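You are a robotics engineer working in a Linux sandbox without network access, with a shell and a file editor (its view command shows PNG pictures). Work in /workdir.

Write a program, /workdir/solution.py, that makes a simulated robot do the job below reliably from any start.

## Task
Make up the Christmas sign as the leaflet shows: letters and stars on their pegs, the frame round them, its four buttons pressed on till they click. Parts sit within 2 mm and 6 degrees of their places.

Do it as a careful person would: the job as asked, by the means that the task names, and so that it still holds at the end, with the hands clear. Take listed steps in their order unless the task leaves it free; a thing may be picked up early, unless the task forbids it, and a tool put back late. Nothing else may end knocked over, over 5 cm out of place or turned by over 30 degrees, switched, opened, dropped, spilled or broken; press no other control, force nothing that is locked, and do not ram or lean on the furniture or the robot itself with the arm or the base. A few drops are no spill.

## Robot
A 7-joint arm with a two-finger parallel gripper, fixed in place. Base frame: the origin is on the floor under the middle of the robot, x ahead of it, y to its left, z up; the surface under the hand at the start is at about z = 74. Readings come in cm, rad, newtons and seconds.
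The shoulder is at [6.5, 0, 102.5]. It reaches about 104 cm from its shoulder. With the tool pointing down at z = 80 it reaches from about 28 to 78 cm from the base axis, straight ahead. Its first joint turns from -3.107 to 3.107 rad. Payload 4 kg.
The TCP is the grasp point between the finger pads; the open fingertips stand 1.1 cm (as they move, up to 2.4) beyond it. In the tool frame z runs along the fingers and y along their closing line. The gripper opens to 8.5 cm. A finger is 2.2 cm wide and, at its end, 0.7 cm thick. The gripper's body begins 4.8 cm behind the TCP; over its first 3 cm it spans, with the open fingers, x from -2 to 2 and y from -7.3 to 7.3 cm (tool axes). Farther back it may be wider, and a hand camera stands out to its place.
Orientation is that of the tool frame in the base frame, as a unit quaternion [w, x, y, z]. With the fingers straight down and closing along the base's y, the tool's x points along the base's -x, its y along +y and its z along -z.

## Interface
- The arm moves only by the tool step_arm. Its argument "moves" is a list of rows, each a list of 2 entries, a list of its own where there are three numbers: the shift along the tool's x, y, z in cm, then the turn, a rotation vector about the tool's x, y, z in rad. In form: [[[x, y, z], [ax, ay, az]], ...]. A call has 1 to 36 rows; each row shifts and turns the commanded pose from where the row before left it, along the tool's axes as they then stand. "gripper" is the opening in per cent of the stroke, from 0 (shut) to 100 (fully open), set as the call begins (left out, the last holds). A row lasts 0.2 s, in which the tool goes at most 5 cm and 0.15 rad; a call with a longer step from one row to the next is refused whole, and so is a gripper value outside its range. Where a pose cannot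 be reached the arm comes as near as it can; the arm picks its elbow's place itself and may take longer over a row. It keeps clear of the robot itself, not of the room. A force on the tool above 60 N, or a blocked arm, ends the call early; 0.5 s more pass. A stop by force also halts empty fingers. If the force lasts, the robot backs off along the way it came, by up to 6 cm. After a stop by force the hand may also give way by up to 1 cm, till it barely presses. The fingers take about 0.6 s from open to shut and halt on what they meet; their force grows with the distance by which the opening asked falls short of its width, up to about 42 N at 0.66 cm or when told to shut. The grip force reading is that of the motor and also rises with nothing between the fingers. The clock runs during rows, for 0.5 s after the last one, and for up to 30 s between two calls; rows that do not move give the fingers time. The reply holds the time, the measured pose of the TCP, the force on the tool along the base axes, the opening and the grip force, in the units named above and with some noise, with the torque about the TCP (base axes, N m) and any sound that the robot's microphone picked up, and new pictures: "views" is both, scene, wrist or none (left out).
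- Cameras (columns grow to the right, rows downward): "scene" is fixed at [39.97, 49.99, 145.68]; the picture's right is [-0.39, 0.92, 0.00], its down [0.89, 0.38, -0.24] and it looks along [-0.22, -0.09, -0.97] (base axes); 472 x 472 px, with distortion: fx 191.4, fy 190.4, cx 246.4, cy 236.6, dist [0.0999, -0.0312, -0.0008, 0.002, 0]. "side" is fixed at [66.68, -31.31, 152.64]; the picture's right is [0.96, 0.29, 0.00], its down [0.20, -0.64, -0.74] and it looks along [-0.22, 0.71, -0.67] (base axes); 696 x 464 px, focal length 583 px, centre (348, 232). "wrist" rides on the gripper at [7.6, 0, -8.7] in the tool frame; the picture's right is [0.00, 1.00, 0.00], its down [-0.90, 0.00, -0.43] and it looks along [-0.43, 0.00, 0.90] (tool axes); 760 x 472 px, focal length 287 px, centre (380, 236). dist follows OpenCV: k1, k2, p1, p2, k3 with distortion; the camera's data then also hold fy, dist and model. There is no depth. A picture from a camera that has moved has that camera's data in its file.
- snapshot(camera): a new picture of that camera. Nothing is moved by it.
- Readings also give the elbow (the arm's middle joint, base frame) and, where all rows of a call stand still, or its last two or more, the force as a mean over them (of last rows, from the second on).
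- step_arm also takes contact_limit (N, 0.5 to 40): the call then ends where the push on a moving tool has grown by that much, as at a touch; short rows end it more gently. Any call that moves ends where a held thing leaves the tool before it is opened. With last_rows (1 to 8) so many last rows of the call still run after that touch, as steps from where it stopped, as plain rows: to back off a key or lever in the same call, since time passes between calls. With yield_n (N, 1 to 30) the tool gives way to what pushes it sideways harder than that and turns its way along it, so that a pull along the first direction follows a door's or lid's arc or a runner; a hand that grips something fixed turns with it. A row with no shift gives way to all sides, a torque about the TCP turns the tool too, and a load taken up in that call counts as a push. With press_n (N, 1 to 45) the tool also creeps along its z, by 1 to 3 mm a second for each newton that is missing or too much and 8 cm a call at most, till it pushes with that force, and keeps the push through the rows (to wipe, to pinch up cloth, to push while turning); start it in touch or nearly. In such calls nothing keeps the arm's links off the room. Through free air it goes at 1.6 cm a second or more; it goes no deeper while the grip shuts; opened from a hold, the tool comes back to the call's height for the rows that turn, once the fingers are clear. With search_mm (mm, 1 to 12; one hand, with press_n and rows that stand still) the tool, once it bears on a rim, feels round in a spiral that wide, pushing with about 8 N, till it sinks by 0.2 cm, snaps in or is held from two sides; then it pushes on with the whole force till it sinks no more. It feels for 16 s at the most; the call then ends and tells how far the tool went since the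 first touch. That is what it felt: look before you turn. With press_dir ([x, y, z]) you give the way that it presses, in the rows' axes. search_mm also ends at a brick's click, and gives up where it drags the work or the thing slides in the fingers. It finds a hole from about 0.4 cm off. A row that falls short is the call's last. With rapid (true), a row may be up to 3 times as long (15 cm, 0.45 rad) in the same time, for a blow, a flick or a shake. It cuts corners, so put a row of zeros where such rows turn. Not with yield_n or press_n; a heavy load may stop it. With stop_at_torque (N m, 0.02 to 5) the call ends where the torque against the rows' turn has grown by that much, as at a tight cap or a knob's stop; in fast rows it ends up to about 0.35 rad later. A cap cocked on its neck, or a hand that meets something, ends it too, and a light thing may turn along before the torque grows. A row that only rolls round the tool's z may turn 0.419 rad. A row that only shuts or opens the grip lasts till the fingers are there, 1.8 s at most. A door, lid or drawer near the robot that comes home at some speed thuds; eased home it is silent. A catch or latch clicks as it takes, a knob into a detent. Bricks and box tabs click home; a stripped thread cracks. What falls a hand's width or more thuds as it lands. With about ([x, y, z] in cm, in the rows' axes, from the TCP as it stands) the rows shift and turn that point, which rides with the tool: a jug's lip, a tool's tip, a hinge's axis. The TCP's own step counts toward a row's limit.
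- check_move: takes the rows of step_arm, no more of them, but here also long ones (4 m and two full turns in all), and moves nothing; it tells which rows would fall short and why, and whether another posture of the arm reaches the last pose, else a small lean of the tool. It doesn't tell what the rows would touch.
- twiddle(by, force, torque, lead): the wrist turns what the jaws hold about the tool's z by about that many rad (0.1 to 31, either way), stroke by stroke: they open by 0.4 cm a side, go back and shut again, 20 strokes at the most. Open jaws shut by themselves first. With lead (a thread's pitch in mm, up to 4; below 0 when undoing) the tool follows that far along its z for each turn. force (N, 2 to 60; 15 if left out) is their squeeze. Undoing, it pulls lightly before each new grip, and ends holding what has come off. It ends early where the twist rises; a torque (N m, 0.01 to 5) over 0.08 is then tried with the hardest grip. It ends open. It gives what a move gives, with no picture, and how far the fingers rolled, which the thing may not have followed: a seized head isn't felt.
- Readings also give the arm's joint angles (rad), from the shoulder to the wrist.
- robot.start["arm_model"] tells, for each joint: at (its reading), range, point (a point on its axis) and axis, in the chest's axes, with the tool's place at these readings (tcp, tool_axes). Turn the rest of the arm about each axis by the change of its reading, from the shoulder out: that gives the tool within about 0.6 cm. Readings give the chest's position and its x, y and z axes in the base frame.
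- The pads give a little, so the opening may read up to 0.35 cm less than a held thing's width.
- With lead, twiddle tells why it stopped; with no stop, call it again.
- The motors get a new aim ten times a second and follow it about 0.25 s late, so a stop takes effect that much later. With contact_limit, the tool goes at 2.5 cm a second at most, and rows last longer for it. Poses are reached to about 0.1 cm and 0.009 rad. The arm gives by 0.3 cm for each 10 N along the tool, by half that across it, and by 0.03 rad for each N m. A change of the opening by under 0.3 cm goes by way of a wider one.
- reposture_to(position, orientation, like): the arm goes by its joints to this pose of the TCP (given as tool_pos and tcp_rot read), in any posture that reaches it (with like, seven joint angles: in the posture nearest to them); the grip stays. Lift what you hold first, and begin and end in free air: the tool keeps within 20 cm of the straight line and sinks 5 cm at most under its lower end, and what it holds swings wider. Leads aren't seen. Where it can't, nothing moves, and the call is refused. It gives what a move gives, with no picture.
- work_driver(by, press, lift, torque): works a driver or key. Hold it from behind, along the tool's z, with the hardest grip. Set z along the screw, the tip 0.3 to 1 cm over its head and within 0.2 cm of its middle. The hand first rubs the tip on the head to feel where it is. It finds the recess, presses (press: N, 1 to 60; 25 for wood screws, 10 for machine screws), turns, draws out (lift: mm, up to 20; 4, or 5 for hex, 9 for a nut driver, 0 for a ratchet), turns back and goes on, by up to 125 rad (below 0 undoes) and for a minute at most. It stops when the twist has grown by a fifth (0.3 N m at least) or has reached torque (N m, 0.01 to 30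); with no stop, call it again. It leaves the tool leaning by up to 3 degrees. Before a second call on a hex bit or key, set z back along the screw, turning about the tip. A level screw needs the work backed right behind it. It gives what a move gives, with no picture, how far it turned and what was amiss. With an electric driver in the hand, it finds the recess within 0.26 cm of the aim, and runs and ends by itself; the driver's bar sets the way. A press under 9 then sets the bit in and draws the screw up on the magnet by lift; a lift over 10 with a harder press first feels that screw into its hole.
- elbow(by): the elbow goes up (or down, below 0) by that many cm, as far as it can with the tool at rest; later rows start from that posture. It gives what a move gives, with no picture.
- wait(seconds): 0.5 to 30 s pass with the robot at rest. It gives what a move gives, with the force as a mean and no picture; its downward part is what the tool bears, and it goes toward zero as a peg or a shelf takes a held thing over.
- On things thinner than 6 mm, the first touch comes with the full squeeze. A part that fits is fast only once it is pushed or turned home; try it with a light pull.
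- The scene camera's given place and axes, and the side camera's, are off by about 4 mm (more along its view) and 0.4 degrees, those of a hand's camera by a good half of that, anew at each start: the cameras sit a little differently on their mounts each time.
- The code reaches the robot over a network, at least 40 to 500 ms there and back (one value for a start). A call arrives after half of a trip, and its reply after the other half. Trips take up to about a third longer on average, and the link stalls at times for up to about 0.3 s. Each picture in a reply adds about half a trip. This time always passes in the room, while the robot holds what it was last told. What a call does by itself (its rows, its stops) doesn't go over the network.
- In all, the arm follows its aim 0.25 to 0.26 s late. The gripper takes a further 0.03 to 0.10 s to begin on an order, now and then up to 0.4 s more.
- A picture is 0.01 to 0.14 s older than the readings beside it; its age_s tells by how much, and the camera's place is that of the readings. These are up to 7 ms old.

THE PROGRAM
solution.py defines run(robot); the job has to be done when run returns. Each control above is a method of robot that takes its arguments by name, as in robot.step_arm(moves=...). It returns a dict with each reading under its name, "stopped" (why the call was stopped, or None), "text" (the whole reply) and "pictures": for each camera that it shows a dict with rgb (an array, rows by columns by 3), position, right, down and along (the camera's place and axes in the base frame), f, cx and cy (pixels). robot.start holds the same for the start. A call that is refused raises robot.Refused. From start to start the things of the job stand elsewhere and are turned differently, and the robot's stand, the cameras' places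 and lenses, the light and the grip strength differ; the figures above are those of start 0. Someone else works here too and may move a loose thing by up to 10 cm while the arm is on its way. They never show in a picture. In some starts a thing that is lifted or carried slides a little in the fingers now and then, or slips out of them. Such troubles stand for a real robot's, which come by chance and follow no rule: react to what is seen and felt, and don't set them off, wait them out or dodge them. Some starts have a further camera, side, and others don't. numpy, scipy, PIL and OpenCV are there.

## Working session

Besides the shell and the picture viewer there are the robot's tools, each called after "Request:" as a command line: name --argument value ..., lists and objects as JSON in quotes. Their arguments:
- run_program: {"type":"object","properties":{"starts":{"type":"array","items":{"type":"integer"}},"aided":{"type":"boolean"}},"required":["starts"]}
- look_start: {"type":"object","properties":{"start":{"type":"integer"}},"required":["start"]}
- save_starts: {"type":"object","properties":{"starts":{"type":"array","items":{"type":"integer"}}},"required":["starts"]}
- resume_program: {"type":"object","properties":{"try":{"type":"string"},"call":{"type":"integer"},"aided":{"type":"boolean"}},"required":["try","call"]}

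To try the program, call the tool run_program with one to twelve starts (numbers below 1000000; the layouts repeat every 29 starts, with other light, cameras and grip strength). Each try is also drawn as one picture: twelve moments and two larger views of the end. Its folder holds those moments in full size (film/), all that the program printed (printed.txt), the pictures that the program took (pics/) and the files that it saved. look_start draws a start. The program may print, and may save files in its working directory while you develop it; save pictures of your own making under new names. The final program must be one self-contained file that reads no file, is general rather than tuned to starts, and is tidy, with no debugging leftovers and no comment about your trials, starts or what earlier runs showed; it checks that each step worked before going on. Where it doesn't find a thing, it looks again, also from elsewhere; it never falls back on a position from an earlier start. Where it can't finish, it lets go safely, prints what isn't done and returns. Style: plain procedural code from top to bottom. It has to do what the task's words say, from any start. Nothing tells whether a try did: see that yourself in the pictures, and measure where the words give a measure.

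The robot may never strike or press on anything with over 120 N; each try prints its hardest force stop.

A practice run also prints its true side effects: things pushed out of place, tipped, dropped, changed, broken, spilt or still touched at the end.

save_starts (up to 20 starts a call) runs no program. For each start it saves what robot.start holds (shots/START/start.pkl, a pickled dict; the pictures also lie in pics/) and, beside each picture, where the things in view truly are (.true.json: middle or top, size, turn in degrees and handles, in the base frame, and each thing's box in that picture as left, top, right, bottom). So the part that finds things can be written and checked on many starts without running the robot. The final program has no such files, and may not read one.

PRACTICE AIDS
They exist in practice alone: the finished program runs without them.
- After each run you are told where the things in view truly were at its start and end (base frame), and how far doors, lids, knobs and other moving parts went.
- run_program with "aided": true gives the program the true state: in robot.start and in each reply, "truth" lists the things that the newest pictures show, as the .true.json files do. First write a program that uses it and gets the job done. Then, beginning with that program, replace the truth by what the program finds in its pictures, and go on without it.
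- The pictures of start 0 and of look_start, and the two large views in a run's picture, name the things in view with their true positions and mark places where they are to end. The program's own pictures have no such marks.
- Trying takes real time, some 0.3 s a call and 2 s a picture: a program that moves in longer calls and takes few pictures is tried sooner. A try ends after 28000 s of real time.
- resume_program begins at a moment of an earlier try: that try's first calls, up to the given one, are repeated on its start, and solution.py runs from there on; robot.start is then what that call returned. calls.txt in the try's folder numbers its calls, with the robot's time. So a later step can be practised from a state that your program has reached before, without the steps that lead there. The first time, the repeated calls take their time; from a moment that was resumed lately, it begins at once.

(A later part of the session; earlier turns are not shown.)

Request:
run_program --starts '[0]' --aided true

```text
start 0: the program ran to its end; ended at 30 s after 18 calls; force stops 0; side effects: none; picture: runs/003_start0/film.png
truly, at the start (base frame, cm): gingham peg board middle [49.2, 45.3, 75.9], turned -51.0 degrees; thick red h middle [63.7, 16.5, 74.6], turned -128.0 degrees; thick red o middle [19.5, 46.6, 74.6], turned -60.0 degrees; thick green h middle [26.6, 66.0, 74.6], turned 128.0 degrees; thick green o middle [52.3, 13.8, 74.6], turned 167.0 degrees; thick white h middle [15.9, 55.1, 74.6], turned -56.0 degrees; thick white o middle [84.5, 38.5, 74.6], turned -176.0 degrees; thick star middle [36.7, 70.2, 74.6], turned 38.0 degrees; thick star middle [71.5, 35.5, 74.6], turned 103.0 degrees; long frame strip middle [34.9, 32.3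, 74.6], turned -46.0 degrees; short frame strip middle [33.4, 56.5, 74.6], turned 36.0 degrees; long frame strip middle [37.8, 35.5, 74.6], turned -47.0 degrees; short frame strip middle [67.3, 26.2, 74.6], turned -39.0 degrees; corner button middle [23.5, 58.1, 74.7], turned -66.0 degrees; corner button middle [26.0, 35.1, 74.7], turned 137.0 degrees; corner button middle [34.3, 26.4, 74.7], turned 8.0 degrees
truly, at the end (base frame, cm): gingham peg board middle [52.2, 45.8, 75.9], turned -50.0 degrees; thick red h middle [63.7, 16.5, 74.6], turned -128.0 degrees; thick red o middle [19.5, 46.6, 74.6], turned -60.0 degrees; thick green h middle [26.6, 66.0, 74.6], turned 128.0 degrees; thick green o middle [52.3, 13.8, 74.6], turned 167.0 degrees; thick white h middle [15.9, 55.1, 74.6], turned -56.0 degrees; thick white o middle [84.5, 38.5, 74.6], turned -176.0 degrees; thick star middle [36.7, 70.2, 74.6], turned 38.0 degrees; thick star middle [71.5, 35.5, 74.6], turned 103.0 degrees; long frame strip middle [34.9, 32.3, 74.6], turned -46.0 degrees; short frame strip middle [33.4, 56.5, 74.6], turned 36.0 degrees; long frame strip middle [37.8, 35.5, 74.6], turned -47.0 degrees; short frame strip middle [67.3, 26.2, 74.6], turned -39.0 degrees; corner button middle [23.5, 58.1, 74.7], turned -66.0 degrees; corner button middle [26.0, 35.1, 74.7], turned 137.0 degrees; corner button middle [34.3, 26.4, 74.7], turned 8.0 degrees
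ame": "short frame strip", "centre": [33.4, 56.5, 74.6], "size": [19.0, 1.8, 1.2], "yaw": 36.0, "tilt": 0, "foot_top_z": [74.0, 75.2]}, {"name": 
go [42.98 40.27 98.  ] -> [42.94, 40.39, 97.72] [-0.002, -0.334, 0.943, 0.0] 2.2 None [-0.2, 1.6, 0.3] 8.49
t: 2.2
tool_pos: [42.94, 40.39, 97.72]
tcp_rot: [-0.002, -0.334, 0.943, 0.0]
contact_force: [-0.2, 1.6, 0.3]
torque: [-0.04, -0.03, -0.01]
opening: 8.49
grip_force: 0.0
joint angles: [0.836, 0.62, 0.019, 1.211, -0.014, 1.314, 3.004]
elbow: [22.83, 17.63, 136.61]
joints allow a turn about the tool's z of: [6.283, -0.698]
chest position: [0.02, -0.02, 102.49]
chest axes: [[1.0, -0.0001, 0.0], [0.0001, 1.0, 0.0], [0.0, 0.0, 1.0]]
go [45.31 42.15 98.  ] -> [43.84, 40.95, 97.9] [-0.186, -0.329, 0.923, -0.066] 3.8 None [0.7, 0.2, -0.4] 8.49
go [55.42 50.33 90.  ] -> [43.96, 41.01, 97.73] [-0.186, -0.328, 0.924, -0.066] 4.6 None [0.0, 1.1, 0.0] 8.49
go [62.01 45.38 88.  ] -> [44.29, 41.09, 97.42] [-0.186, -0.328, 0.924, -0.066] 5.4 None [-0.8, 0.0, -0.2] 8.49
go [51.53 47.19 92.  ] -> [51.71, 47.11, 92.33] [0.207, -0.325, 0.92, 0.071] 7.6 None [-0.1, 0.4, 0.1] 8.49
go [49.2 45.3 82. ] -> [48.9, 45.75, 81.9] [-0.001, -0.336, 0.942, 0.004] 9.1 None [-0.7, -0.1, 0.8] 8.49
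go [44.17 51.52 81.  ] -> [44.0, 51.16, 80.79] [0.0, -0.333, 0.943, -0.001] 10.2 None [-0.3, -0.5, -0.4] 8.49
go [54.23 39.08 81.  ] -> [54.48, 38.89, 81.22] [0.001, -0.334, 0.943, 0.002] 11.6 None [-1.2, 0.7, 0.2] 8.49
go [63.7 16.5 84. ] -> [63.62, 16.47, 84.19] [0.002, -0.333, 0.943, 0.0] 14.2 None [0.2, 1.0, 0.0] 8.49
go [63.7 16.5 78. ] -> [63.89, 16.28, 78.17] [-0.001, -0.333, 0.943, -0.004] 15.9 None [-0.8, -0.9, 0.2] 8.49
go [52.3 13.8 78. ] -> [52.58, 13.89, 78.06] [-0.001, -0.333, 0.943, 0.001] 17.9 None [-0.1, -0.5, 0.7] 8.49
go [42 26 78] -> [42.01, 25.88, 78.09] [0.0, -0.333, 0.943, -0.001] 19.3 None [-0.3, 0.1, -0.1] 8.49
go [34.3 26.4 78. ] -> [33.77, 26.46, 77.78] [0.004, -0.336, 0.942, 0.001] 20.3 None [-0.9, -0.1, 0.3] 8.49
go [42 26 84] -> [42.25, 26.26, 83.98] [-0.003, -0.336, 0.942, 0.002] 21.5 None [0.5, 0.0, -0.2] 8.49
go [71.5 35.5 84. ] -> [67.82, 34.18, 84.01] [0.001, -0.332, 0.943, -0.002] 25.1 None [0.1, -0.3, -0.7] 8.49
go [71.5 35.5 78. ] -> [68.37, 34.24, 82.93] [0.002, -0.329, 0.944, 0.0] 27.0 None [0.4, -0.3, -1.2] 8.49
go [62 30 78] -> [61.96, 29.72, 77.79] [0.003, -0.332, 0.943, 0.001] 28.3 None [-1.0, -0.6, 1.1] 8.49
go [62 30 90] -> [62.36, 30.33, 90.06] [-0.002, -0.332, 0.943, 0.0] 29.6 None [0.1, 0.9, 0.1] 0.0
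```

```bash
cd /workdir/runs/003_start0; ls . pics; cat calls.txt | cut -c1-200; python3 -c "
import pickle
L=pickle.load(open('log.pkl','rb'))
print(L[1]['text']);print(L[14]['text'])
print(L[1].keys())
for r in L:
    if 'truth' in r: print(r['t'],[ (t['centre'],t['yaw']) for t in r['truth'] if 'board' in t['name']])
"
```

```text
.:
calls.txt
film
film.png
log.pkl
pics
printed.txt
solution.py

pics:
000_scene.json
000_scene.png
000_side.json
000_side.png
000_wrist.json
000_wrist.png
001_wrist.json
001_wrist.png
002_wrist.json
002_wrist.png
003_wrist.json
003_wrist.png
004_wrist.json
004_wrist.png
006_wrist.json
006_wrist.png
007_wrist.json
007_wrist.png
008_wrist.json
008_wrist.png
009_wrist.json
009_wrist.png
012_wrist.json
012_wrist.png
013_wrist.json
013_wrist.png
015_wrist.json
015_wrist.png
016_wrist.json
016_wrist.png
020_wrist.json
020_wrist.png
021_wrist.json
021_wrist.png
022_wrist.json
022_wrist.png
1 2.2 s step_arm
2 3.8 s step_arm
3 4.6 s step_arm
4 5.4 s step_arm
5 7.6 s step_arm
6 9.1 s step_arm
7 10.2 s step_arm
8 11.6 s step_arm
9 14.2 s step_arm
10 15.9 s step_arm
11 17.9 s step_arm
12 19.3 s step_arm
13 20.3 s step_arm
14 21.5 s step_arm
15 25.1 s step_arm
16 27.0 s step_arm
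17 28.3 s step_arm
18 29.6 s step_arm
t: 3.8
tool_pos: [43.84, 40.95, 97.9]
tcp_rot: [-0.186, -0.329, 0.923, -0.066]
contact_force: [0.7, 0.2, -0.4]
torque: [0.01, -0.07, -0.01]
opening: 8.49
grip_force: 0.1
joint angles: [0.787, 1.042, -0.051, 0.443, -0.012, 2.051, 3.0]
elbow: [31.96, 25.38, 123.61]
out of reach, approached as far as the arm can: row 4 (row 4: joint 6 at its end (1 is at the shoulder); short by 0.5 cm and 0.122 rad)
joints allow a turn about the tool's z of: [6.109, 0.0]
chest position: [0.02, -0.02, 102.49]
chest axes: [[1.0, 0.0, 0.0], [0.0, 1.0, 0.0], [0.0, 0.0, 1.0]]
t: 25.1
tool_pos: [67.82, 34.18, 84.01]
tcp_rot: [0.001, -0.332, 0.943, -0.002]
contact_force: [0.1, -0.3, -0.7]
torque: [0.04, 0.01, 0.02]
opening: 8.49
grip_force: 0.1
joint angles: [0.339, 1.372, -1.356, 0.424, 1.299, 1.665, 3.065]
elbow: [44.98, 12.65, 111.34]
out of reach, approached as far as the arm can: row 7 (row 7: joint 7 at its end (1 is at the shoulder); short by 3.9 cm and 0.0 rad)
joints allow a turn about the tool's z of: [6.109, 0.0]
chest position: [0.02, -0.02, 102.49]
chest axes: [[1.0, 0.0, 0.0], [0.0, 1.0, 0.0], [0.0, 0.0, 1.0]]
dict_keys(['stopped', 'text', 't', 'tool_pos', 'tcp_rot', 'contact_force', 'torque', 'opening', 'grip_force', 'joint angles', 'elbow', 'out of reach, approached as far as the arm can', "joints allow a turn about the tool's z of", 'chest position', 'chest axes', 'truth', 'pictures'])
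2.2 [([49.2, 45.3, 75.9], -51.0)]
3.8 [([49.2, 45.3, 75.9], -51.0)]
4.6 [([49.2, 45.3, 75.9], -51.0)]
5.4 [([49.2, 45.3, 75.9], -51.0)]
7.6 [([49.2, 45.3, 75.9], -51.0)]
9.1 [([52.2, 45.8, 75.9], -50.0)]
10.2 [([52.2, 45.8, 75.9], -50.0)]
11.6 [([52.2, 45.8, 75.9], -50.0)]
14.2 [([52.2, 45.8, 75.9], -50.0)]
15.9 [([52.2, 45.8, 75.9], -50.0)]
17.9 [([52.2, 45.8, 75.9], -50.0)]
19.3 [([52.2, 45.8, 75.9], -50.0)]
20.3 [([52.2, 45.8, 75.9], -50.0)]
21.5 [([52.2, 45.8, 75.9], -50.0)]
25.1 [([52.2, 45.8, 75.9], -50.0)]
27.0 [([52.2, 45.8, 75.9], -50.0)]
28.3 [([52.2, 45.8, 75.9], -50.0)]
29.6 [([52.2, 45.8, 75.9], -50.0)]
```

View /workdir/runs/003_start0/film.png

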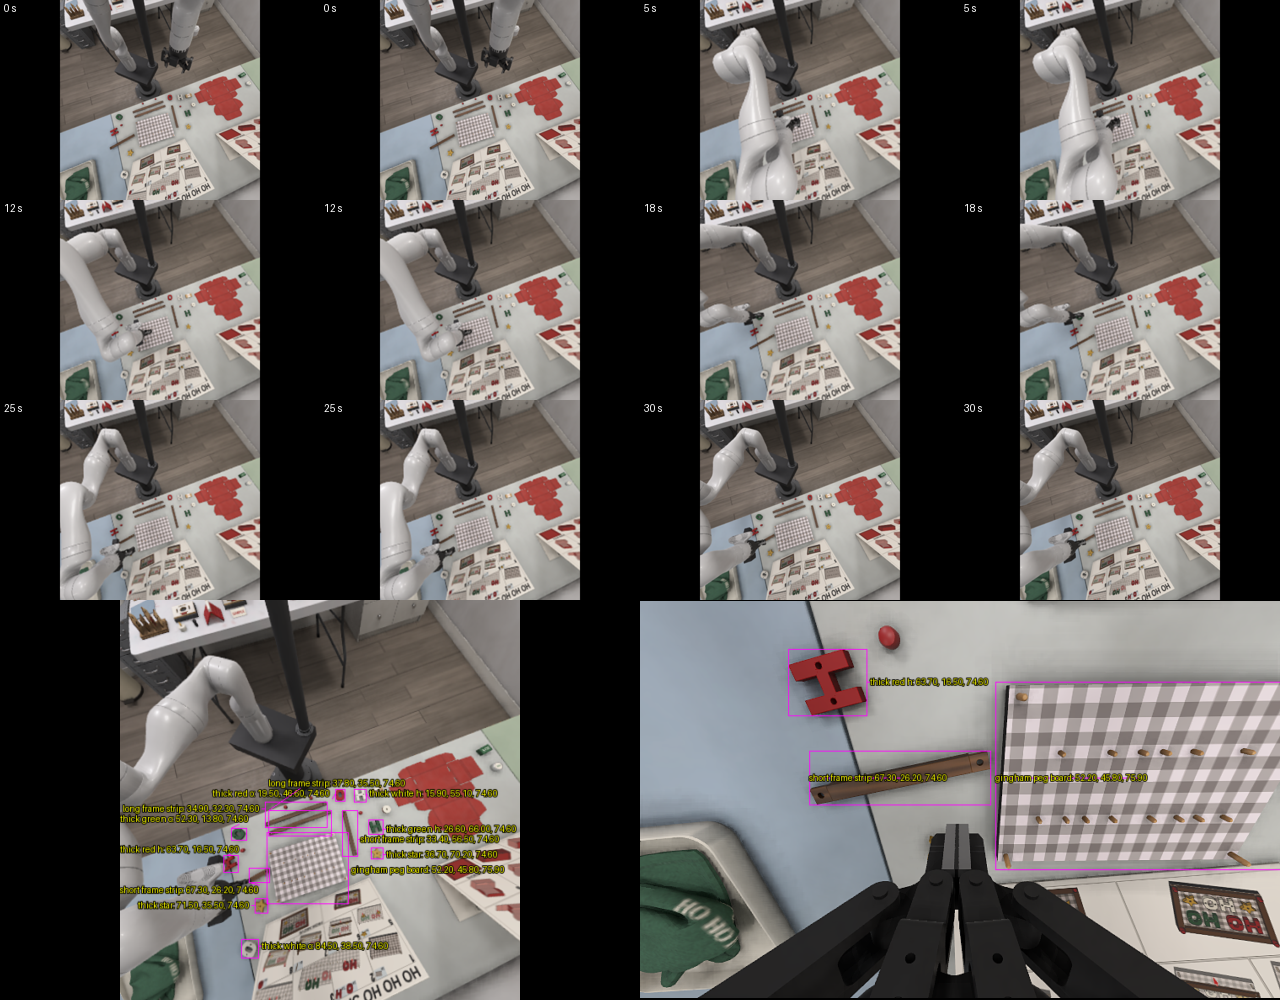

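```bash
cd /workdir/runs/003_start0/pics; python3 -c "
import cv2, numpy as np
ims=[cv2.imread(f'{i:03d}_wrist.png') for i in [1,2,6,7,8,9]]
cv2.imwrite('/tmp/a.png',np.vstack([np.hstack(ims[:2]),np.hstack(ims[2:4]),np.hstack(ims[4:])]))
ims=[cv2.imread(f'{i:03d}_wrist.png') for i in [12,13,15,16,20,21]]
cv2.imwrite('/tmp/b.png',np.vstack([np.hstack(ims[:2]),np.hstack(ims[2:4]),np.hstack(ims[4:])]))
"
```

```text
(no output)
```

View /tmp/a.png

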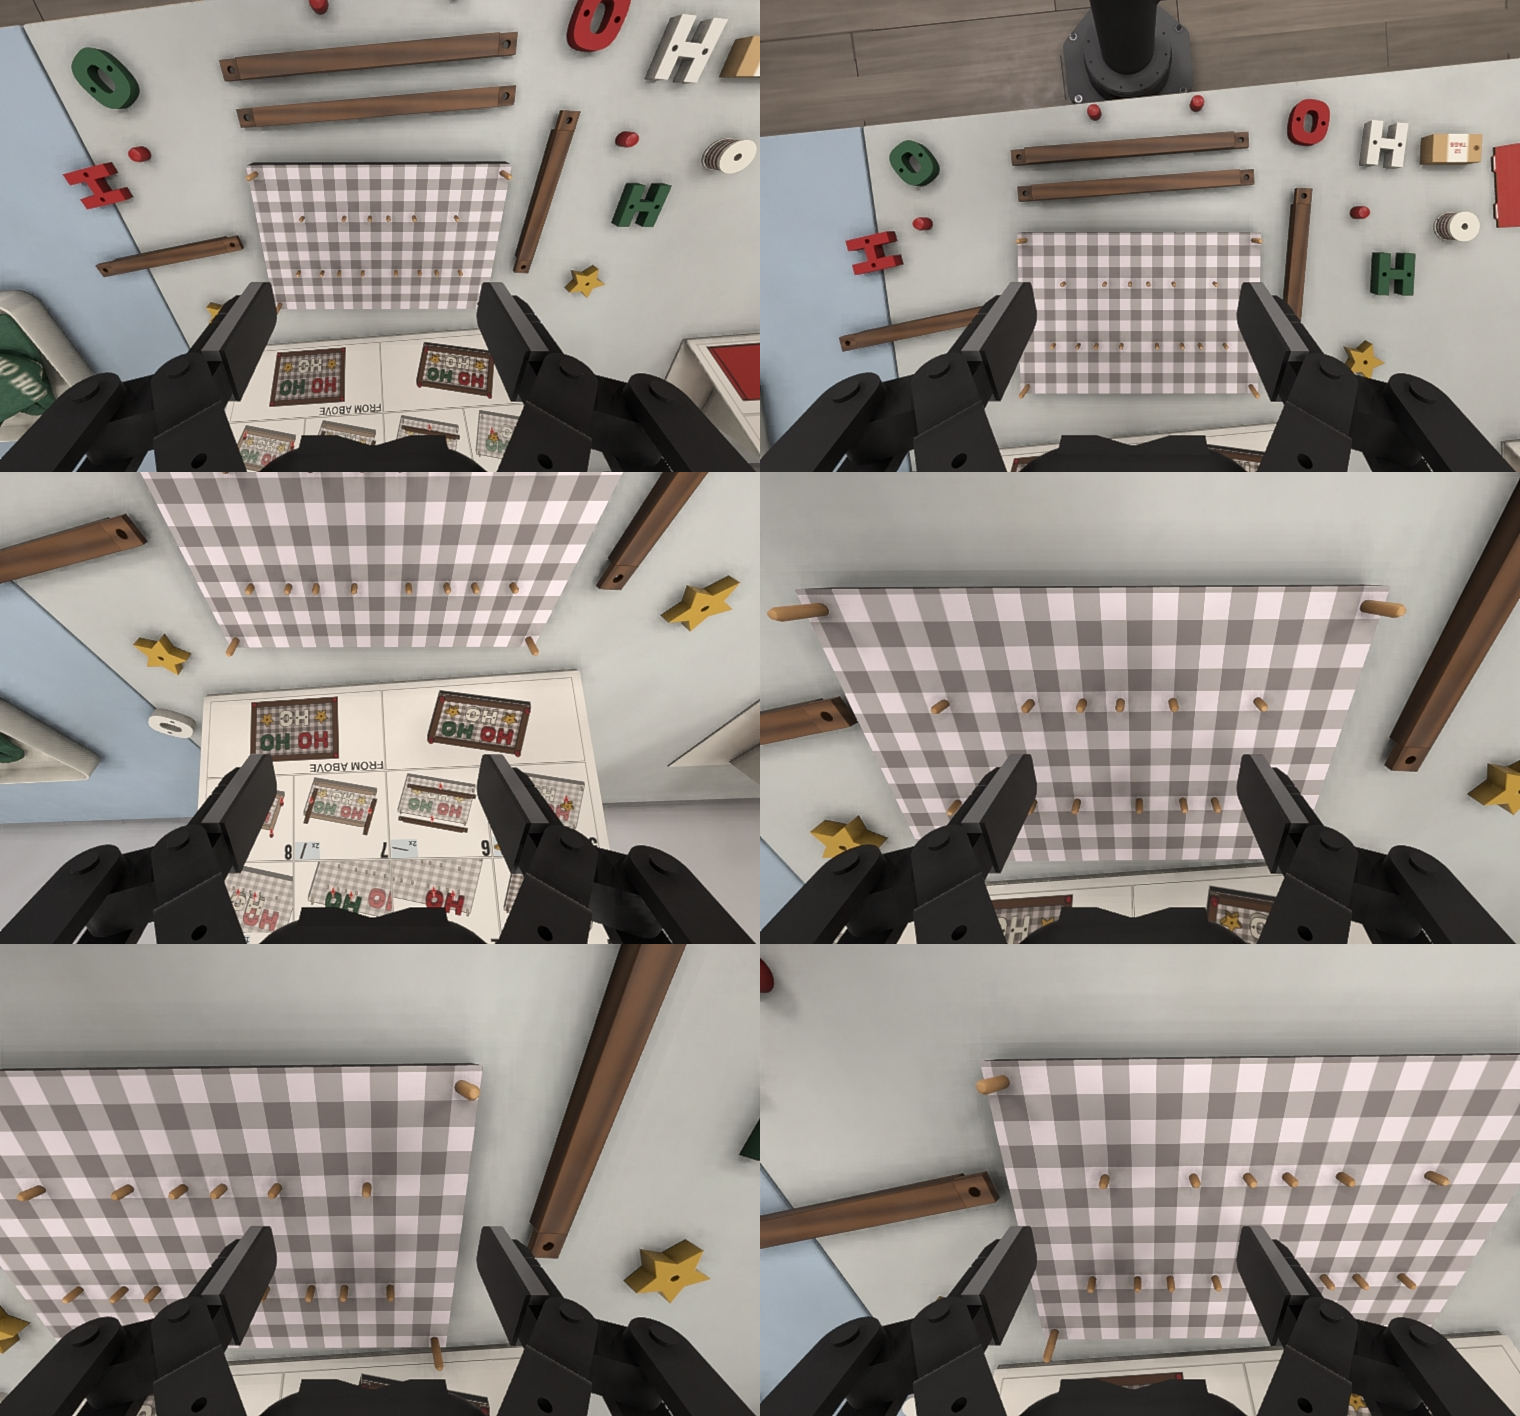

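View /tmp/b.png

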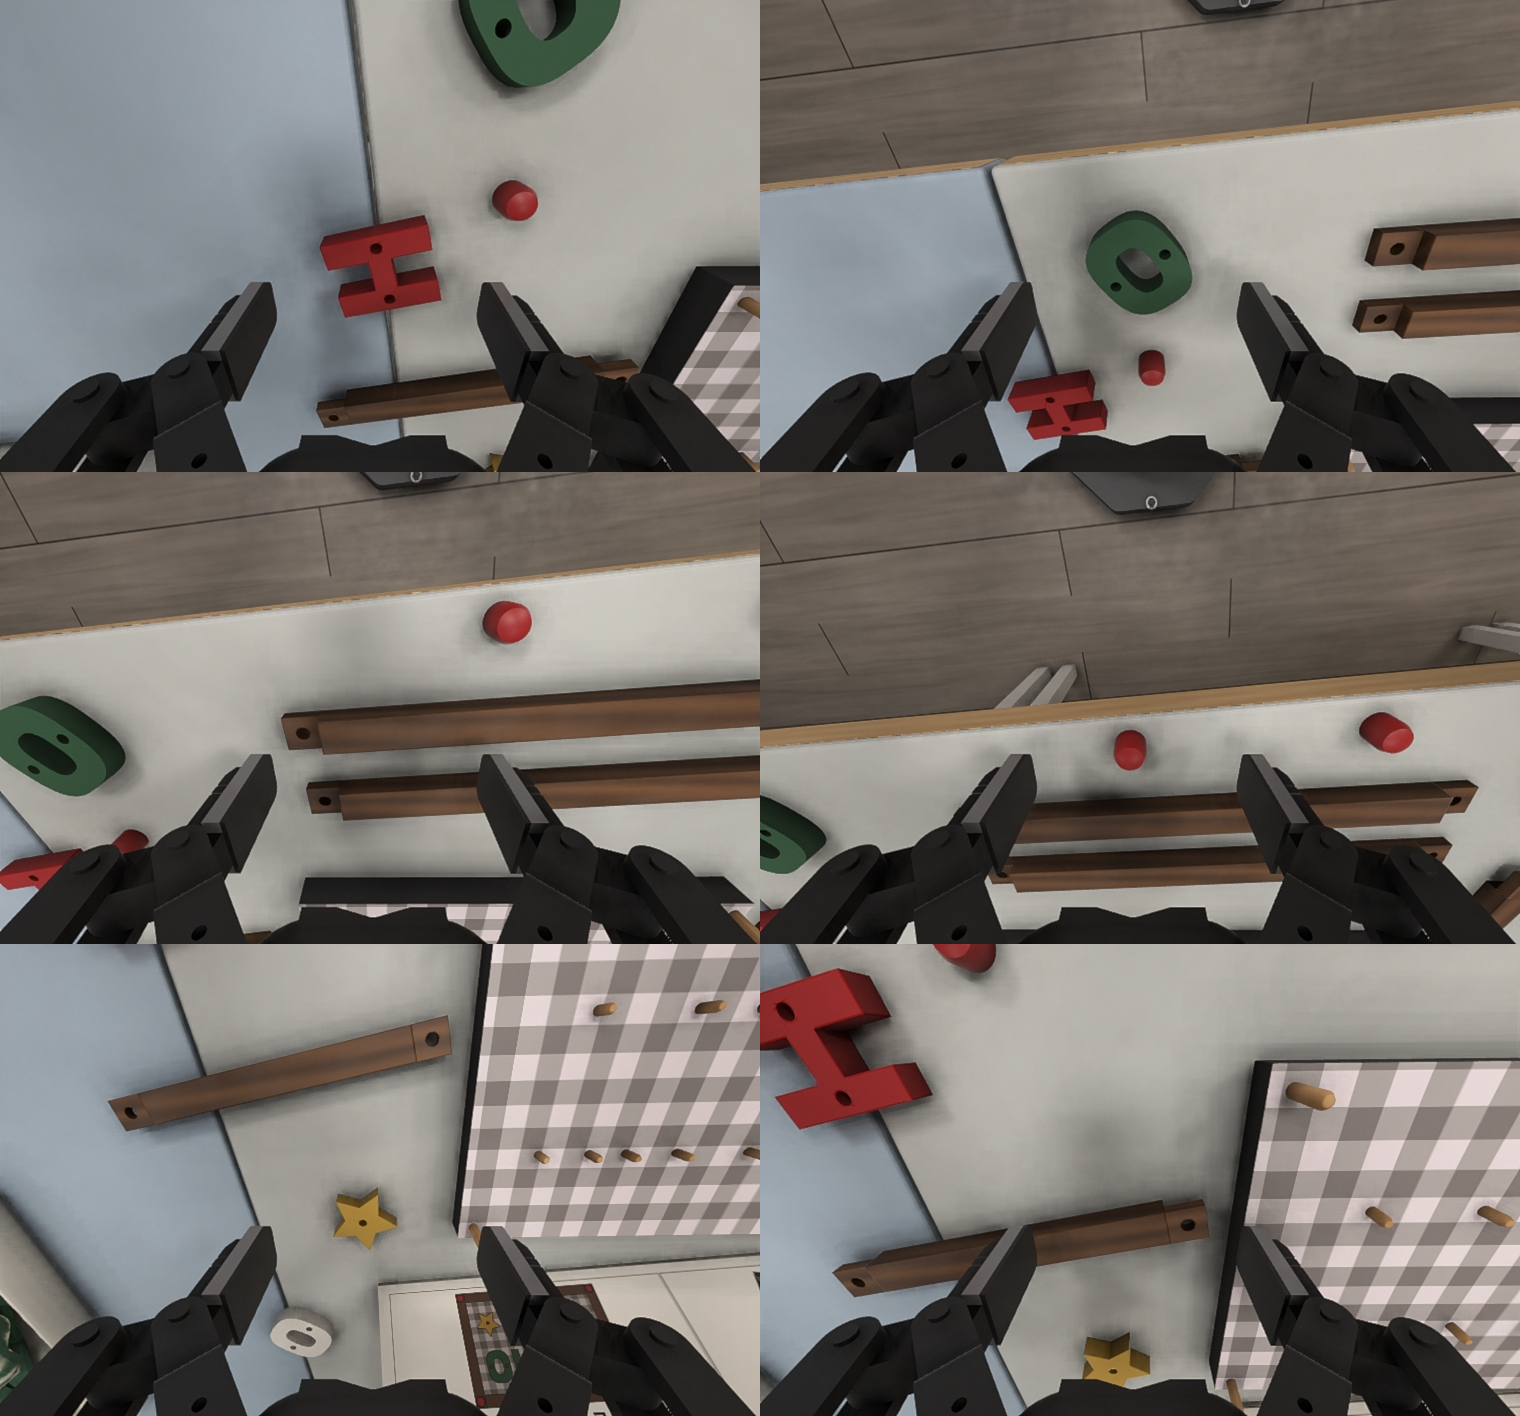

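```bash
cd /workdir/runs/003_start0/pics; python3 -c "
import cv2, numpy as np
im=cv2.imread('006_wrist.png')
c=im[190:440,190:610][::-1,::-1]
cv2.imwrite('/tmp/a.png',cv2.resize(c,None,fx=3.5,fy=3.5,interpolation=cv2.INTER_CUBIC))
"
cd /workdir; python3 -c "
import pickle,json,numpy as np
for i in range(29):
    s=pickle.load(open(f'shots/{i}/start.pkl','rb'))
    T={}
    for c in s['pictures']:
        for t in json.load(open(f'shots/{i}/pics/000_{c}.true.json'))['things']:
            T[(t['name'],tuple(t['centre']))]=t
    b=[t for t in T.values() if 'board' in t['name']][0]
    rr=sorted([(round(float(np.hypot(t['centre'][0]-6.5,t['centre'][1]))),t['name'].replace('thick ','').replace(' frame strip','')) for t in T.values()])
    a=np.radians(b['yaw']); R=np.array([[np.cos(a),-np.sin(a)],[np.sin(a),np.cos(a)]])
    cs=[np.array(b['centre'][:2])+R@np.array([sx*13.1,sy*8.6]) for sx in(-1,1) for sy in (-1,1)]
    print(i,'near',rr[0],'far',rr[-3:],'corner',round(max(np.hypot(c[0]-6.5,c[1]) for c in cs),1), set(t['tilt'] for t in T.values()), s['joint angles'])
"
```

```text
0 near (38, 'corner button') far [(74, 'star'), (76, 'star'), (87, 'white o')] corner 73.5 {0} [1.484, 0.326, 0.094, 1.382, -0.031, 1.435, 1.751]
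1 near (47, 'corner button') far [(81, 'star'), (85, 'white h'), (87, 'star')] corner 75.9 {0} [1.627, 0.386, -0.093, 1.412, 0.035, 1.346, 1.421]
2 near (37, 'long') far [(66, 'corner button'), (70, 'star'), (73, 'star')] corner 69.0 {0} [1.042, 0.288, -0.082, 1.426, 0.024, 1.428, 2.018]
3 near (39, 'corner button') far [(76, 'star'), (81, 'star'), (81, 'white h')] corner 72.8 {0} [1.136, 0.246, -0.002, 1.51, 0.0, 1.386, 2.004]
4 near (34, 'corner button') far [(73, 'short'), (77, 'star'), (81, 'star')] corner 68.7 {0} [0.384, 0.258, -0.353, 1.45, 0.089, 1.449, 2.405]
5 near (30, 'long') far [(66, 'star'), (67, 'white h'), (75, 'white o')] corner 64.9 {0} [2.073, -0.806, 1.386, 1.62, 0.794, 1.669, 2.473]
6 near (38, 'long') far [(71, 'star'), (72, 'green h'), (74, 'star')] corner 66.3 {0} [1.136, 0.295, -0.014, 1.445, 0.003, 1.4, 1.99]
7 near (36, 'corner button') far [(72, 'green h'), (73, 'star'), (77, 'star')] corner 68.5 {0} [2.119, -0.719, 1.375, 1.684, 0.705, 1.611, 2.37]
8 near (36, 'long') far [(73, 'green h'), (82, 'star'), (83, 'star')] corner 68.0 {0} [0.906, 0.284, -0.031, 1.543, 0.009, 1.314, 2.204]
9 near (38, 'corner button') far [(72, 'white o'), (78, 'star'), (79, 'green h')] corner 69.1 {0} [0.031, 0.283, -0.586, 1.504, 0.157, 1.403, 2.515]
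10 near (36, 'long') far [(71, 'green h'), (75, 'star'), (78, 'red h')] corner 68.0 {0} [0.689, 0.298, -0.094, 1.649, 0.03, 1.196, 2.353]
11 near (39, 'long') far [(70, 'star'), (81, 'green h'), (89, 'star')] corner 69.7 {0} [-0.611, 0.426, -1.121, 1.56, 0.387, 1.4, 2.601]
12 near (33, 'corner button') far [(71, 'star'), (80, 'green h'), (81, 'white o')] corner 63.3 {0} [1.672, 0.412, -0.056, 1.497, 0.024, 1.234, 1.41]
13 near (44, 'corner button') far [(81, 'star'), (81, 'white h'), (86, 'star')] corner 77.5 {0} [1.138, 0.237, -0.002, 1.602, 0.0, 1.302, 2.002]
14 near (41, 'corner button') far [(73, 'white o'), (81, 'star'), (83, 'corner button')] corner 73.4 {0} [-0.431, 0.618, -0.939, 1.389, 0.496, 1.381, 2.632]
15 near (33, 'corner button') far [(77, 'red o'), (79, 'green h'), (89, 'star')] corner 69.9 {0} [-1.487, 0.377, 0.297, 1.398, -0.11, 1.382, -1.356]
16 near (43, 'long') far [(73, 'corner button'), (73, 'star'), (78, 'star')] corner 70.4 {0} [0.84, 0.162, -0.002, 1.59, 0.0, 1.389, 2.3]
17 near (38, 'long') far [(65, 'short'), (68, 'star'), (70, 'corner button')] corner 66.3 {0} [0.278, 0.475, -0.415, 1.246, 0.187, 1.459, 2.47]
18 near (36, 'long') far [(71, 'corner button'), (72, 'star'), (74, 'star')] corner 66.5 {0} [1.213, 0.4, 0.009, 1.496, -0.003, 1.246, 1.937]
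19 near (33, 'green o') far [(68, 'corner button'), (72, 'star'), (81, 'green h')] corner 63.8 {0} [-0.733, 0.396, -1.405, 1.567, 0.393, 1.51, 2.459]
20 near (32, 'long') far [(63, 'white o'), (64, 'star'), (71, 'star')] corner 68.5 {0} [-0.169, 0.527, -0.787, 1.197, 0.365, 1.555, 2.592]
21 near (42, 'long') far [(74, 'red o'), (74, 'star'), (80, 'star')] corner 74.4 {0} [1.489, 0.459, 0.024, 1.388, -0.01, 1.295, 1.677]
22 near (35, 'long') far [(69, 'green h'), (77, 'star'), (78, 'star')] corner 67.2 {0} [0.915, 0.316, -0.04, 1.494, 0.012, 1.332, 2.187]
23 near (38, 'long') far [(70, 'corner button'), (71, 'corner button'), (78, 'star')] corner 67.2 {0} [0.581, 0.452, -0.143, 1.199, 0.063, 1.494, 2.428]
24 near (30, 'green o') far [(77, 'red o'), (86, 'white h'), (90, 'star')] corner 68.8 {0} [0.482, 0.463, -0.201, 1.29, 0.091, 1.398, 2.464]
25 near (31, 'long') far [(63, 'white h'), (67, 'star'), (73, 'star')] corner 63.6 {0} [-0.164, 0.356, -0.78, 1.696, 0.265, 1.199, 2.459]
26 near (37, 'long') far [(71, 'white h'), (72, 'green h'), (80, 'star')] corner 69.2 {0} [1.154, 0.3, -0.03, 1.449, 0.009, 1.391, 1.958]
27 near (38, 'corner button') far [(76, 'corner button'), (80, 'star'), (83, 'star')] corner 75.4 {0} [0.782, 0.286, -0.049, 1.599, 0.014, 1.257, 2.309]
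28 near (34, 'corner button') far [(71, 'corner button'), (73, 'star'), (76, 'star')] corner 64.4 {0} [1.239, 0.319, 0.002, 1.504, 0.0, 1.318, 1.904]
```

View /tmp/a.png

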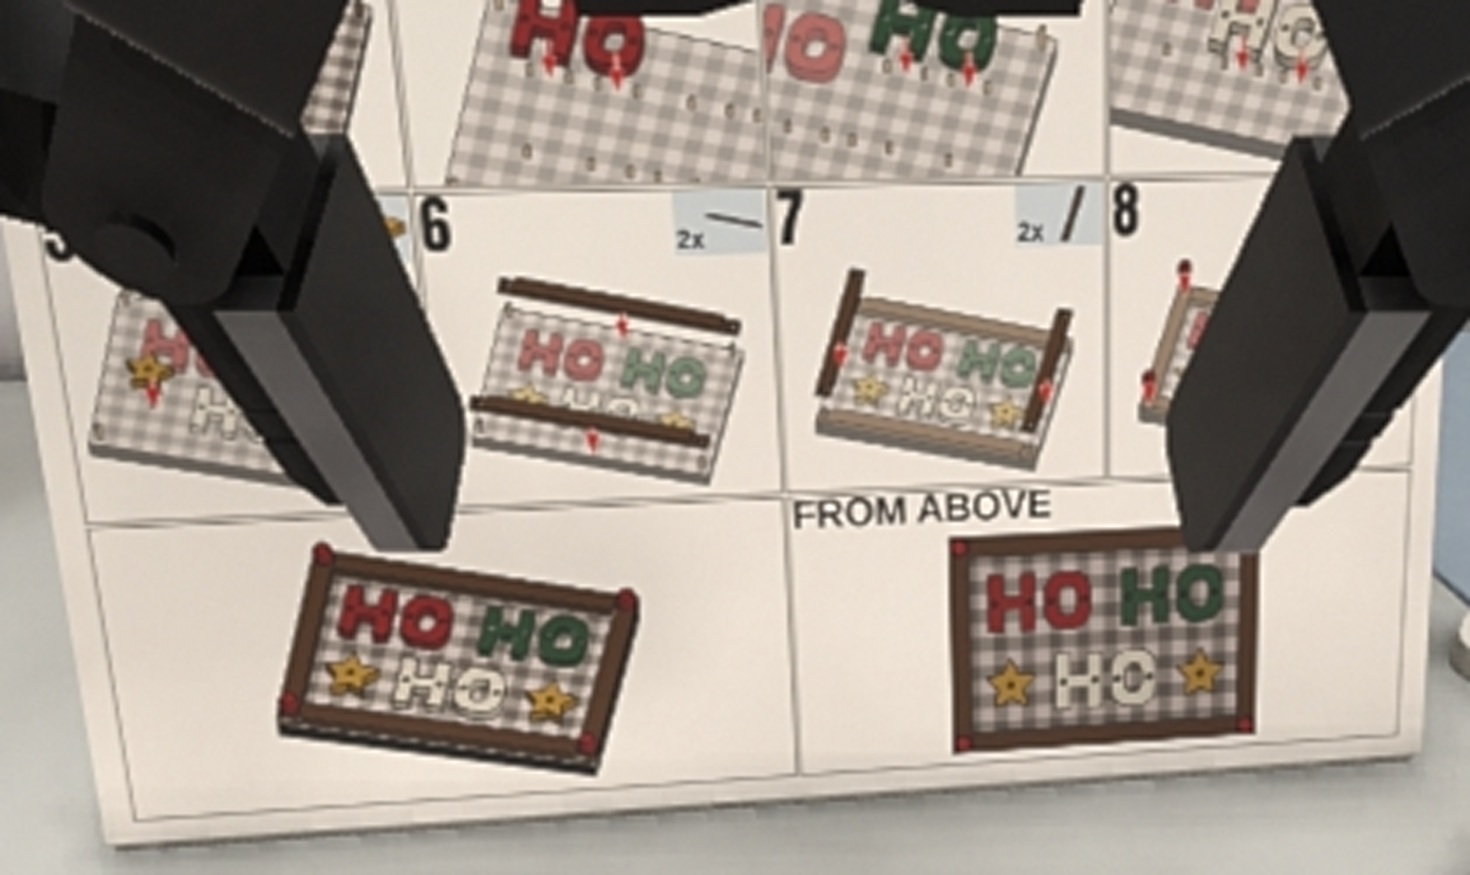

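```bash
cd /workdir; cat > dev/motion.py <<'EOF'
import numpy as np, pickle, json
from scipy.spatial.transform import Rotation as Rot
np.set_printoptions(precision=3,suppress=True,linewidth=200)
def rot_of(r):
    w,x,y,z=r["tcp_rot"]; return Rot.from_quat([x,y,z,w]).as_matrix()
def quat(R):
    x,y,z,w=Rot.from_matrix(R).as_quat(); return [w,x,y,z]
def down(yaw,tilt=0.0,roll=0.0):
    "yaw: direction of tool x (camera side)"
    R=Rot.from_euler('z',yaw).as_matrix()@np.diag([1.,-1,-1])
    return R@Rot.from_euler('y',tilt).as_matrix()@Rot.from_euler('x',roll).as_matrix()
def rows_to(p0,R0,p1,R1,step=4.5,turn=0.14):
    rv=Rot.from_matrix(R0.T@R1).as_rotvec()
    n=int(max(1,np.ceil(np.linalg.norm(p1-p0)/step),np.ceil(np.linalg.norm(rv)/turn)))
    rows=[];R=R0
    for i in range(n):
        rows.append([(R.T@(p1-p0)/n).tolist(),(rv/n).tolist()])
        R=R@Rot.from_rotvec(rv/n).as_matrix()
    return rows
class S: last=None; log=[]; p=None; R=None
Z=[[0,0,0],[0,0,0]]
def show(tag,r):
    S.last=r; S.log.append(r)
    e=Rot.from_matrix(rot_of(r)@S.R.T).as_rotvec()
    print(tag,r['t'],'err',np.array(r['tool_pos'])-S.p,e,r['stopped'],r['contact_force'],r['opening'],r['joint angles'],[k for k in r if 'reach' in k])
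    return r
def go(robot,p,R,still=0,step=4.5,**kw):
    p=np.array(p,float)
    r=robot.step_arm(moves=rows_to(S.p,S.R,p,R,step)+[Z]*still,**kw)
    S.p,S.R=p,R
    return show('go '+str(np.round(p,1)),r)
def repo(robot,p,R,like):
    r=robot.reposture_to(position=list(map(float,p)),orientation=quat(R),like=like)
    S.p,S.R=np.array(p,float),R
    print(r['text'])
    return show('repo',r)
def sync(r):
    S.p,S.R=np.array(r['tool_pos']),rot_of(r)
EOF
cat dev/motion.py > solution.py; cat >> solution.py <<'EOF'
def run(robot):
    S.last=robot.start; sync(robot.start)
    b=np.array([46.7,43.1,76.0]); a=np.radians(46)
    u=np.array([np.cos(a),np.sin(a),0]); v=np.array([-u[1],u[0],0]); z=np.array([0,0,1.])
    repo(robot,b-8*u+22*z,down(a+np.pi/2),[0.8,0.6,0,1.2,0,1.3,-1.57])
    for i in range(3): show('wait',robot.wait(seconds=0.5))
    go(robot,b+10*z,down(a+np.pi/2))
    for i in range(3): show('wait',robot.wait(seconds=0.5))
    go(robot,b+10*z+5*v,down(a+np.pi/2))
    for i in range(3): show('zero',robot.step_arm(moves=[Z]))
    for i in range(4):
        go(robot,S.p+0.03*v,S.R)
    for i in range(4):
        go(robot,S.p+0.1*u,S.R)
    r=go(robot,b+6*z,down(a+np.pi/2),still=4,views='wrist')
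    b=np.array([t['centre'] for t in r['truth'] if 'board' in t['name']][0]); print(b)
    for dp,yaw,tilt in [(6*z,90,0),(4*z+6*v,90,0),(4*z-7*v,90,0),(12*z,90,0.4),(8*z-3*u,135,0),(12*z-4*u,45,0.3),(14*z-7*u,0,0.0),(8*z-6*u,0,-0.2),(8*z-3*u,-45,0.0),(6*z,-90,0),(4*z+7*v,-90,0),(4*z-7*v,-90,0),(12*z,-90,0.4),(8*z-3*u,-135,0),(25*z-5*u,-90,0.4)]:
        go(robot,b+dp,down(a+np.radians(yaw),tilt),still=5,views='wrist')
    R=down(a-np.pi/2)
    go(robot,b+12*z,R,still=2)
    for rr in [68,70,71,72,72.5,73,73.5]:
        go(robot,np.array([6.4,0,88])+rr*np.array([np.cos(0.3),np.sin(0.3),0]),R,still=4)
    print(S.last['text'])
    pickle.dump(S.log,open('log.pkl','wb'))
EOF
sed -i 's/np.array(\[6.4,0,88\])/np.array([6.4,0,80])/' solution.py; sed -i 's/    for rr in \[68/    go(robot,np.array([6.4,0,88])+66*np.array([np.cos(0.3),np.sin(0.3),0]),R)\n    for rr in [68/' solution.py
```

```text
(no output)
```

Request:
run_program --starts '[2]' --aided true

```text
start 2: the program ran to its end; ended at 83 s after 45 calls; force stops 0; side effects: none; picture: runs/004_start2/film.png
truly, at the start (base frame, cm): gingham peg board middle [46.7, 43.1, 75.9], turned -44.0 degrees; thick red h middle [58.6, 19.0, 74.6], turned -44.0 degrees; thick red o middle [17.5, 42.4, 74.6], turned -108.0 degrees; thick green h middle [23.0, 47.4, 74.6], turned 29.0 degrees; thick green o middle [51.3, 15.4, 74.6], turned -156.0 degrees; thick white h middle [24.5, 59.8, 74.6], turned 55.0 degrees; thick white o middle [61.3, 25.5, 74.6], turned -45.0 degrees; thick star middle [35.7, 67.3, 74.6], turned 164.0 degrees; thick star middle [69.2, 32.1, 74.6], turned 8.0 degrees; long frame strip middle [31.8, 26.9, 74.6], turned -45.0 degrees; short frame strip middle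 [34.5, 56.5, 74.6], turned 46.0 degrees; long frame strip middle [36.4, 33.4, 74.6], turned -51.0 degrees; short frame strip middle [60.0, 31.6, 74.6], turned 42.0 degrees; corner button middle [31.8, 60.9, 74.7], turned 22.0 degrees; corner button middle [49.4, 22.1, 74.7], turned -155.0 degrees; corner button middle [13.9, 49.8, 74.7], turned 22.0 degrees
truly, at the end (base frame, cm): gingham peg board middle [46.7, 43.1, 75.9], turned -44.0 degrees; thick red h middle [58.6, 19.0, 74.6], turned -44.0 degrees; thick red o middle [17.5, 42.4, 74.6], turned -108.0 degrees; thick green h middle [23.0, 47.4, 74.6], turned 29.0 degrees; thick green o middle [51.3, 15.4, 74.6], turned -156.0 degrees; thick white h middle [24.5, 59.8, 74.6], turned 55.0 degrees; thick white o middle [61.3, 25.5, 74.6], turned -45.0 degrees; thick star middle [35.7, 67.3, 74.6], turned 164.0 degrees; thick star middle [69.2, 32.1, 74.6], turned 8.0 degrees; long frame strip middle [31.8, 26.9, 74.6], turned -45.0 degrees; short frame strip middle [34.5, 56.5, 74.6], turned 46.0 degrees; long frame strip middle [36.4, 33.4, 74.6], turned -51.0 degrees; short frame strip middle [60.0, 31.6, 74.6], turned 42.0 degrees; corner button middle [31.8, 60.9, 74.7], turned 22.0 degrees; corner button middle [49.4, 22.1, 74.7], turned -155.0 degrees; corner button middle [13.9, 49.8, 74.7], turned 22.0 degrees
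86, -1.827] []
go [46.7 43.1 87.9] 60.5 err [-0.03  0.    0.08] [-0.001  0.001  0.   ] None [-0.6, -0.2, -0.3] 8.53 [0.829, 0.909, -0.405, 1.124, 0.716, 1.36, -2.107] []
go [44.6 40.9 83.9] 63.7 err [-0.066  0.038 -0.07 ] [-0.001  0.004 -0.   ] None [-0.5, 0.6, 0.8] 8.53 [0.576, 0.848, -0.45, 1.34, 0.386, 1.042, -2.642] []
go [ 43.2  39.5 100.9] 66.9 err [-0.037  0.197  0.06 ] [-0.003  0.002 -0.   ] None [-0.3, -0.4, 0.4] 8.53 [0.792, 0.696, -0.492, 1.127, 0.672, 1.569, -2.044] []
go [46.7 43.1 87.9] 68.9 err [ 0.09  0.   -0.04] [-0.003  0.003  0.001] None [0.6, 0.2, 0.4] 8.53 [0.536, 0.901, -0.607, 1.147, 0.492, 1.237, -1.887] []
go [69.5 19.5 88. ] 71.3 err [-0.022 -0.034 -0.11 ] [-0.002  0.005  0.004] None [-0.7, 0.1, 0.5] 8.53 [0.12, 1.075, -0.595, 0.737, 0.52, 1.438, -1.276] []
go [71.4 20.1 80. ] 73.2 err [-0.093  0.005 -0.11 ] [-0.004  0.001  0.004] None [-0.1, 0.2, 0.4] 8.53 [0.134, 1.206, -0.588, 0.705, 0.565, 1.34, -1.279] []
go [73.3 20.7 80. ] 74.9 err [-0.104 -0.016 -0.05 ] [-0.004  0.001  0.004] None [-0.2, -0.4, -0.4] 8.53 [0.178, 1.272, -0.579, 0.527, 0.56, 1.426, -1.225] []
go [74.2 21.  80. ] 76.6 err [-0.099  0.008 -0.04 ] [-0.004  0.001  0.004] None [0.1, -0.2, 0.0] 8.53 [0.204, 1.314, -0.574, 0.414, 0.559, 1.48, -1.19] []
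go [75.2 21.3 80. ] 78.3 err [-0.054  0.073 -0.08 ] [-0.004  0.001  0.004] None [0.0, 0.4, -0.6] 8.53 [0.246, 1.377, -0.565, 0.244, 0.557, 1.562, -1.14] []
go [75.7 21.4 80. ] 80.0 err [-0.072  0.015 -0.07 ] [-0.004  0.001  0.004] None [-0.9, -0.5, 0.4] 8.53 [0.278, 1.428, -0.559, 0.103, 0.557, 1.628, -1.098] []
go [76.1 21.6 80. ] 81.8 err [-0.23   0.017 -0.05 ] [-0.005 -0.007  0.001] None [0.5, -0.8, -0.3] 8.53 [0.295, 1.454, -0.555, 0.033, 0.559, 1.655, -1.079] []
go [76.6 21.7 80. ] 82.7 err [-0.717 -0.141 -0.06 ] [-0.005 -0.007  0.001] None [0.3, -0.7, -1.3] 8.53 [0.295, 1.454, -0.555, 0.033, 0.559, 1.655, -1.079] ['out of reach, approached as far as the arm can']
t: 82.7
tool_pos: [75.9, 21.58, 79.94]
tcp_rot: [0.001, 0.927, -0.374, 0.004]
contact_force: [0.3, -0.7, -1.3]
torque: [-0.01, -0.03, -0.01]
opening: 8.53
grip_force: 0.1
joint angles: [0.295, 1.454, -0.555, 0.033, 0.559, 1.655, -1.079]
elbow: [46.39, 11.45, 107.89]
out of reach, approached as far as the arm can: row 1 (row 1: joint 4 at its end (1 is at the shoulder); short by 0.7 cm and 0.0 rad)
joints allow a turn about the tool's z of: [1.92, -4.014]
chest position: [0.01, 0.0, 102.49]
chest axes: [[1.0, 0.0, 0.0], [0.0, 1.0, 0.0], [0.0, 0.0, 1.0]]
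```

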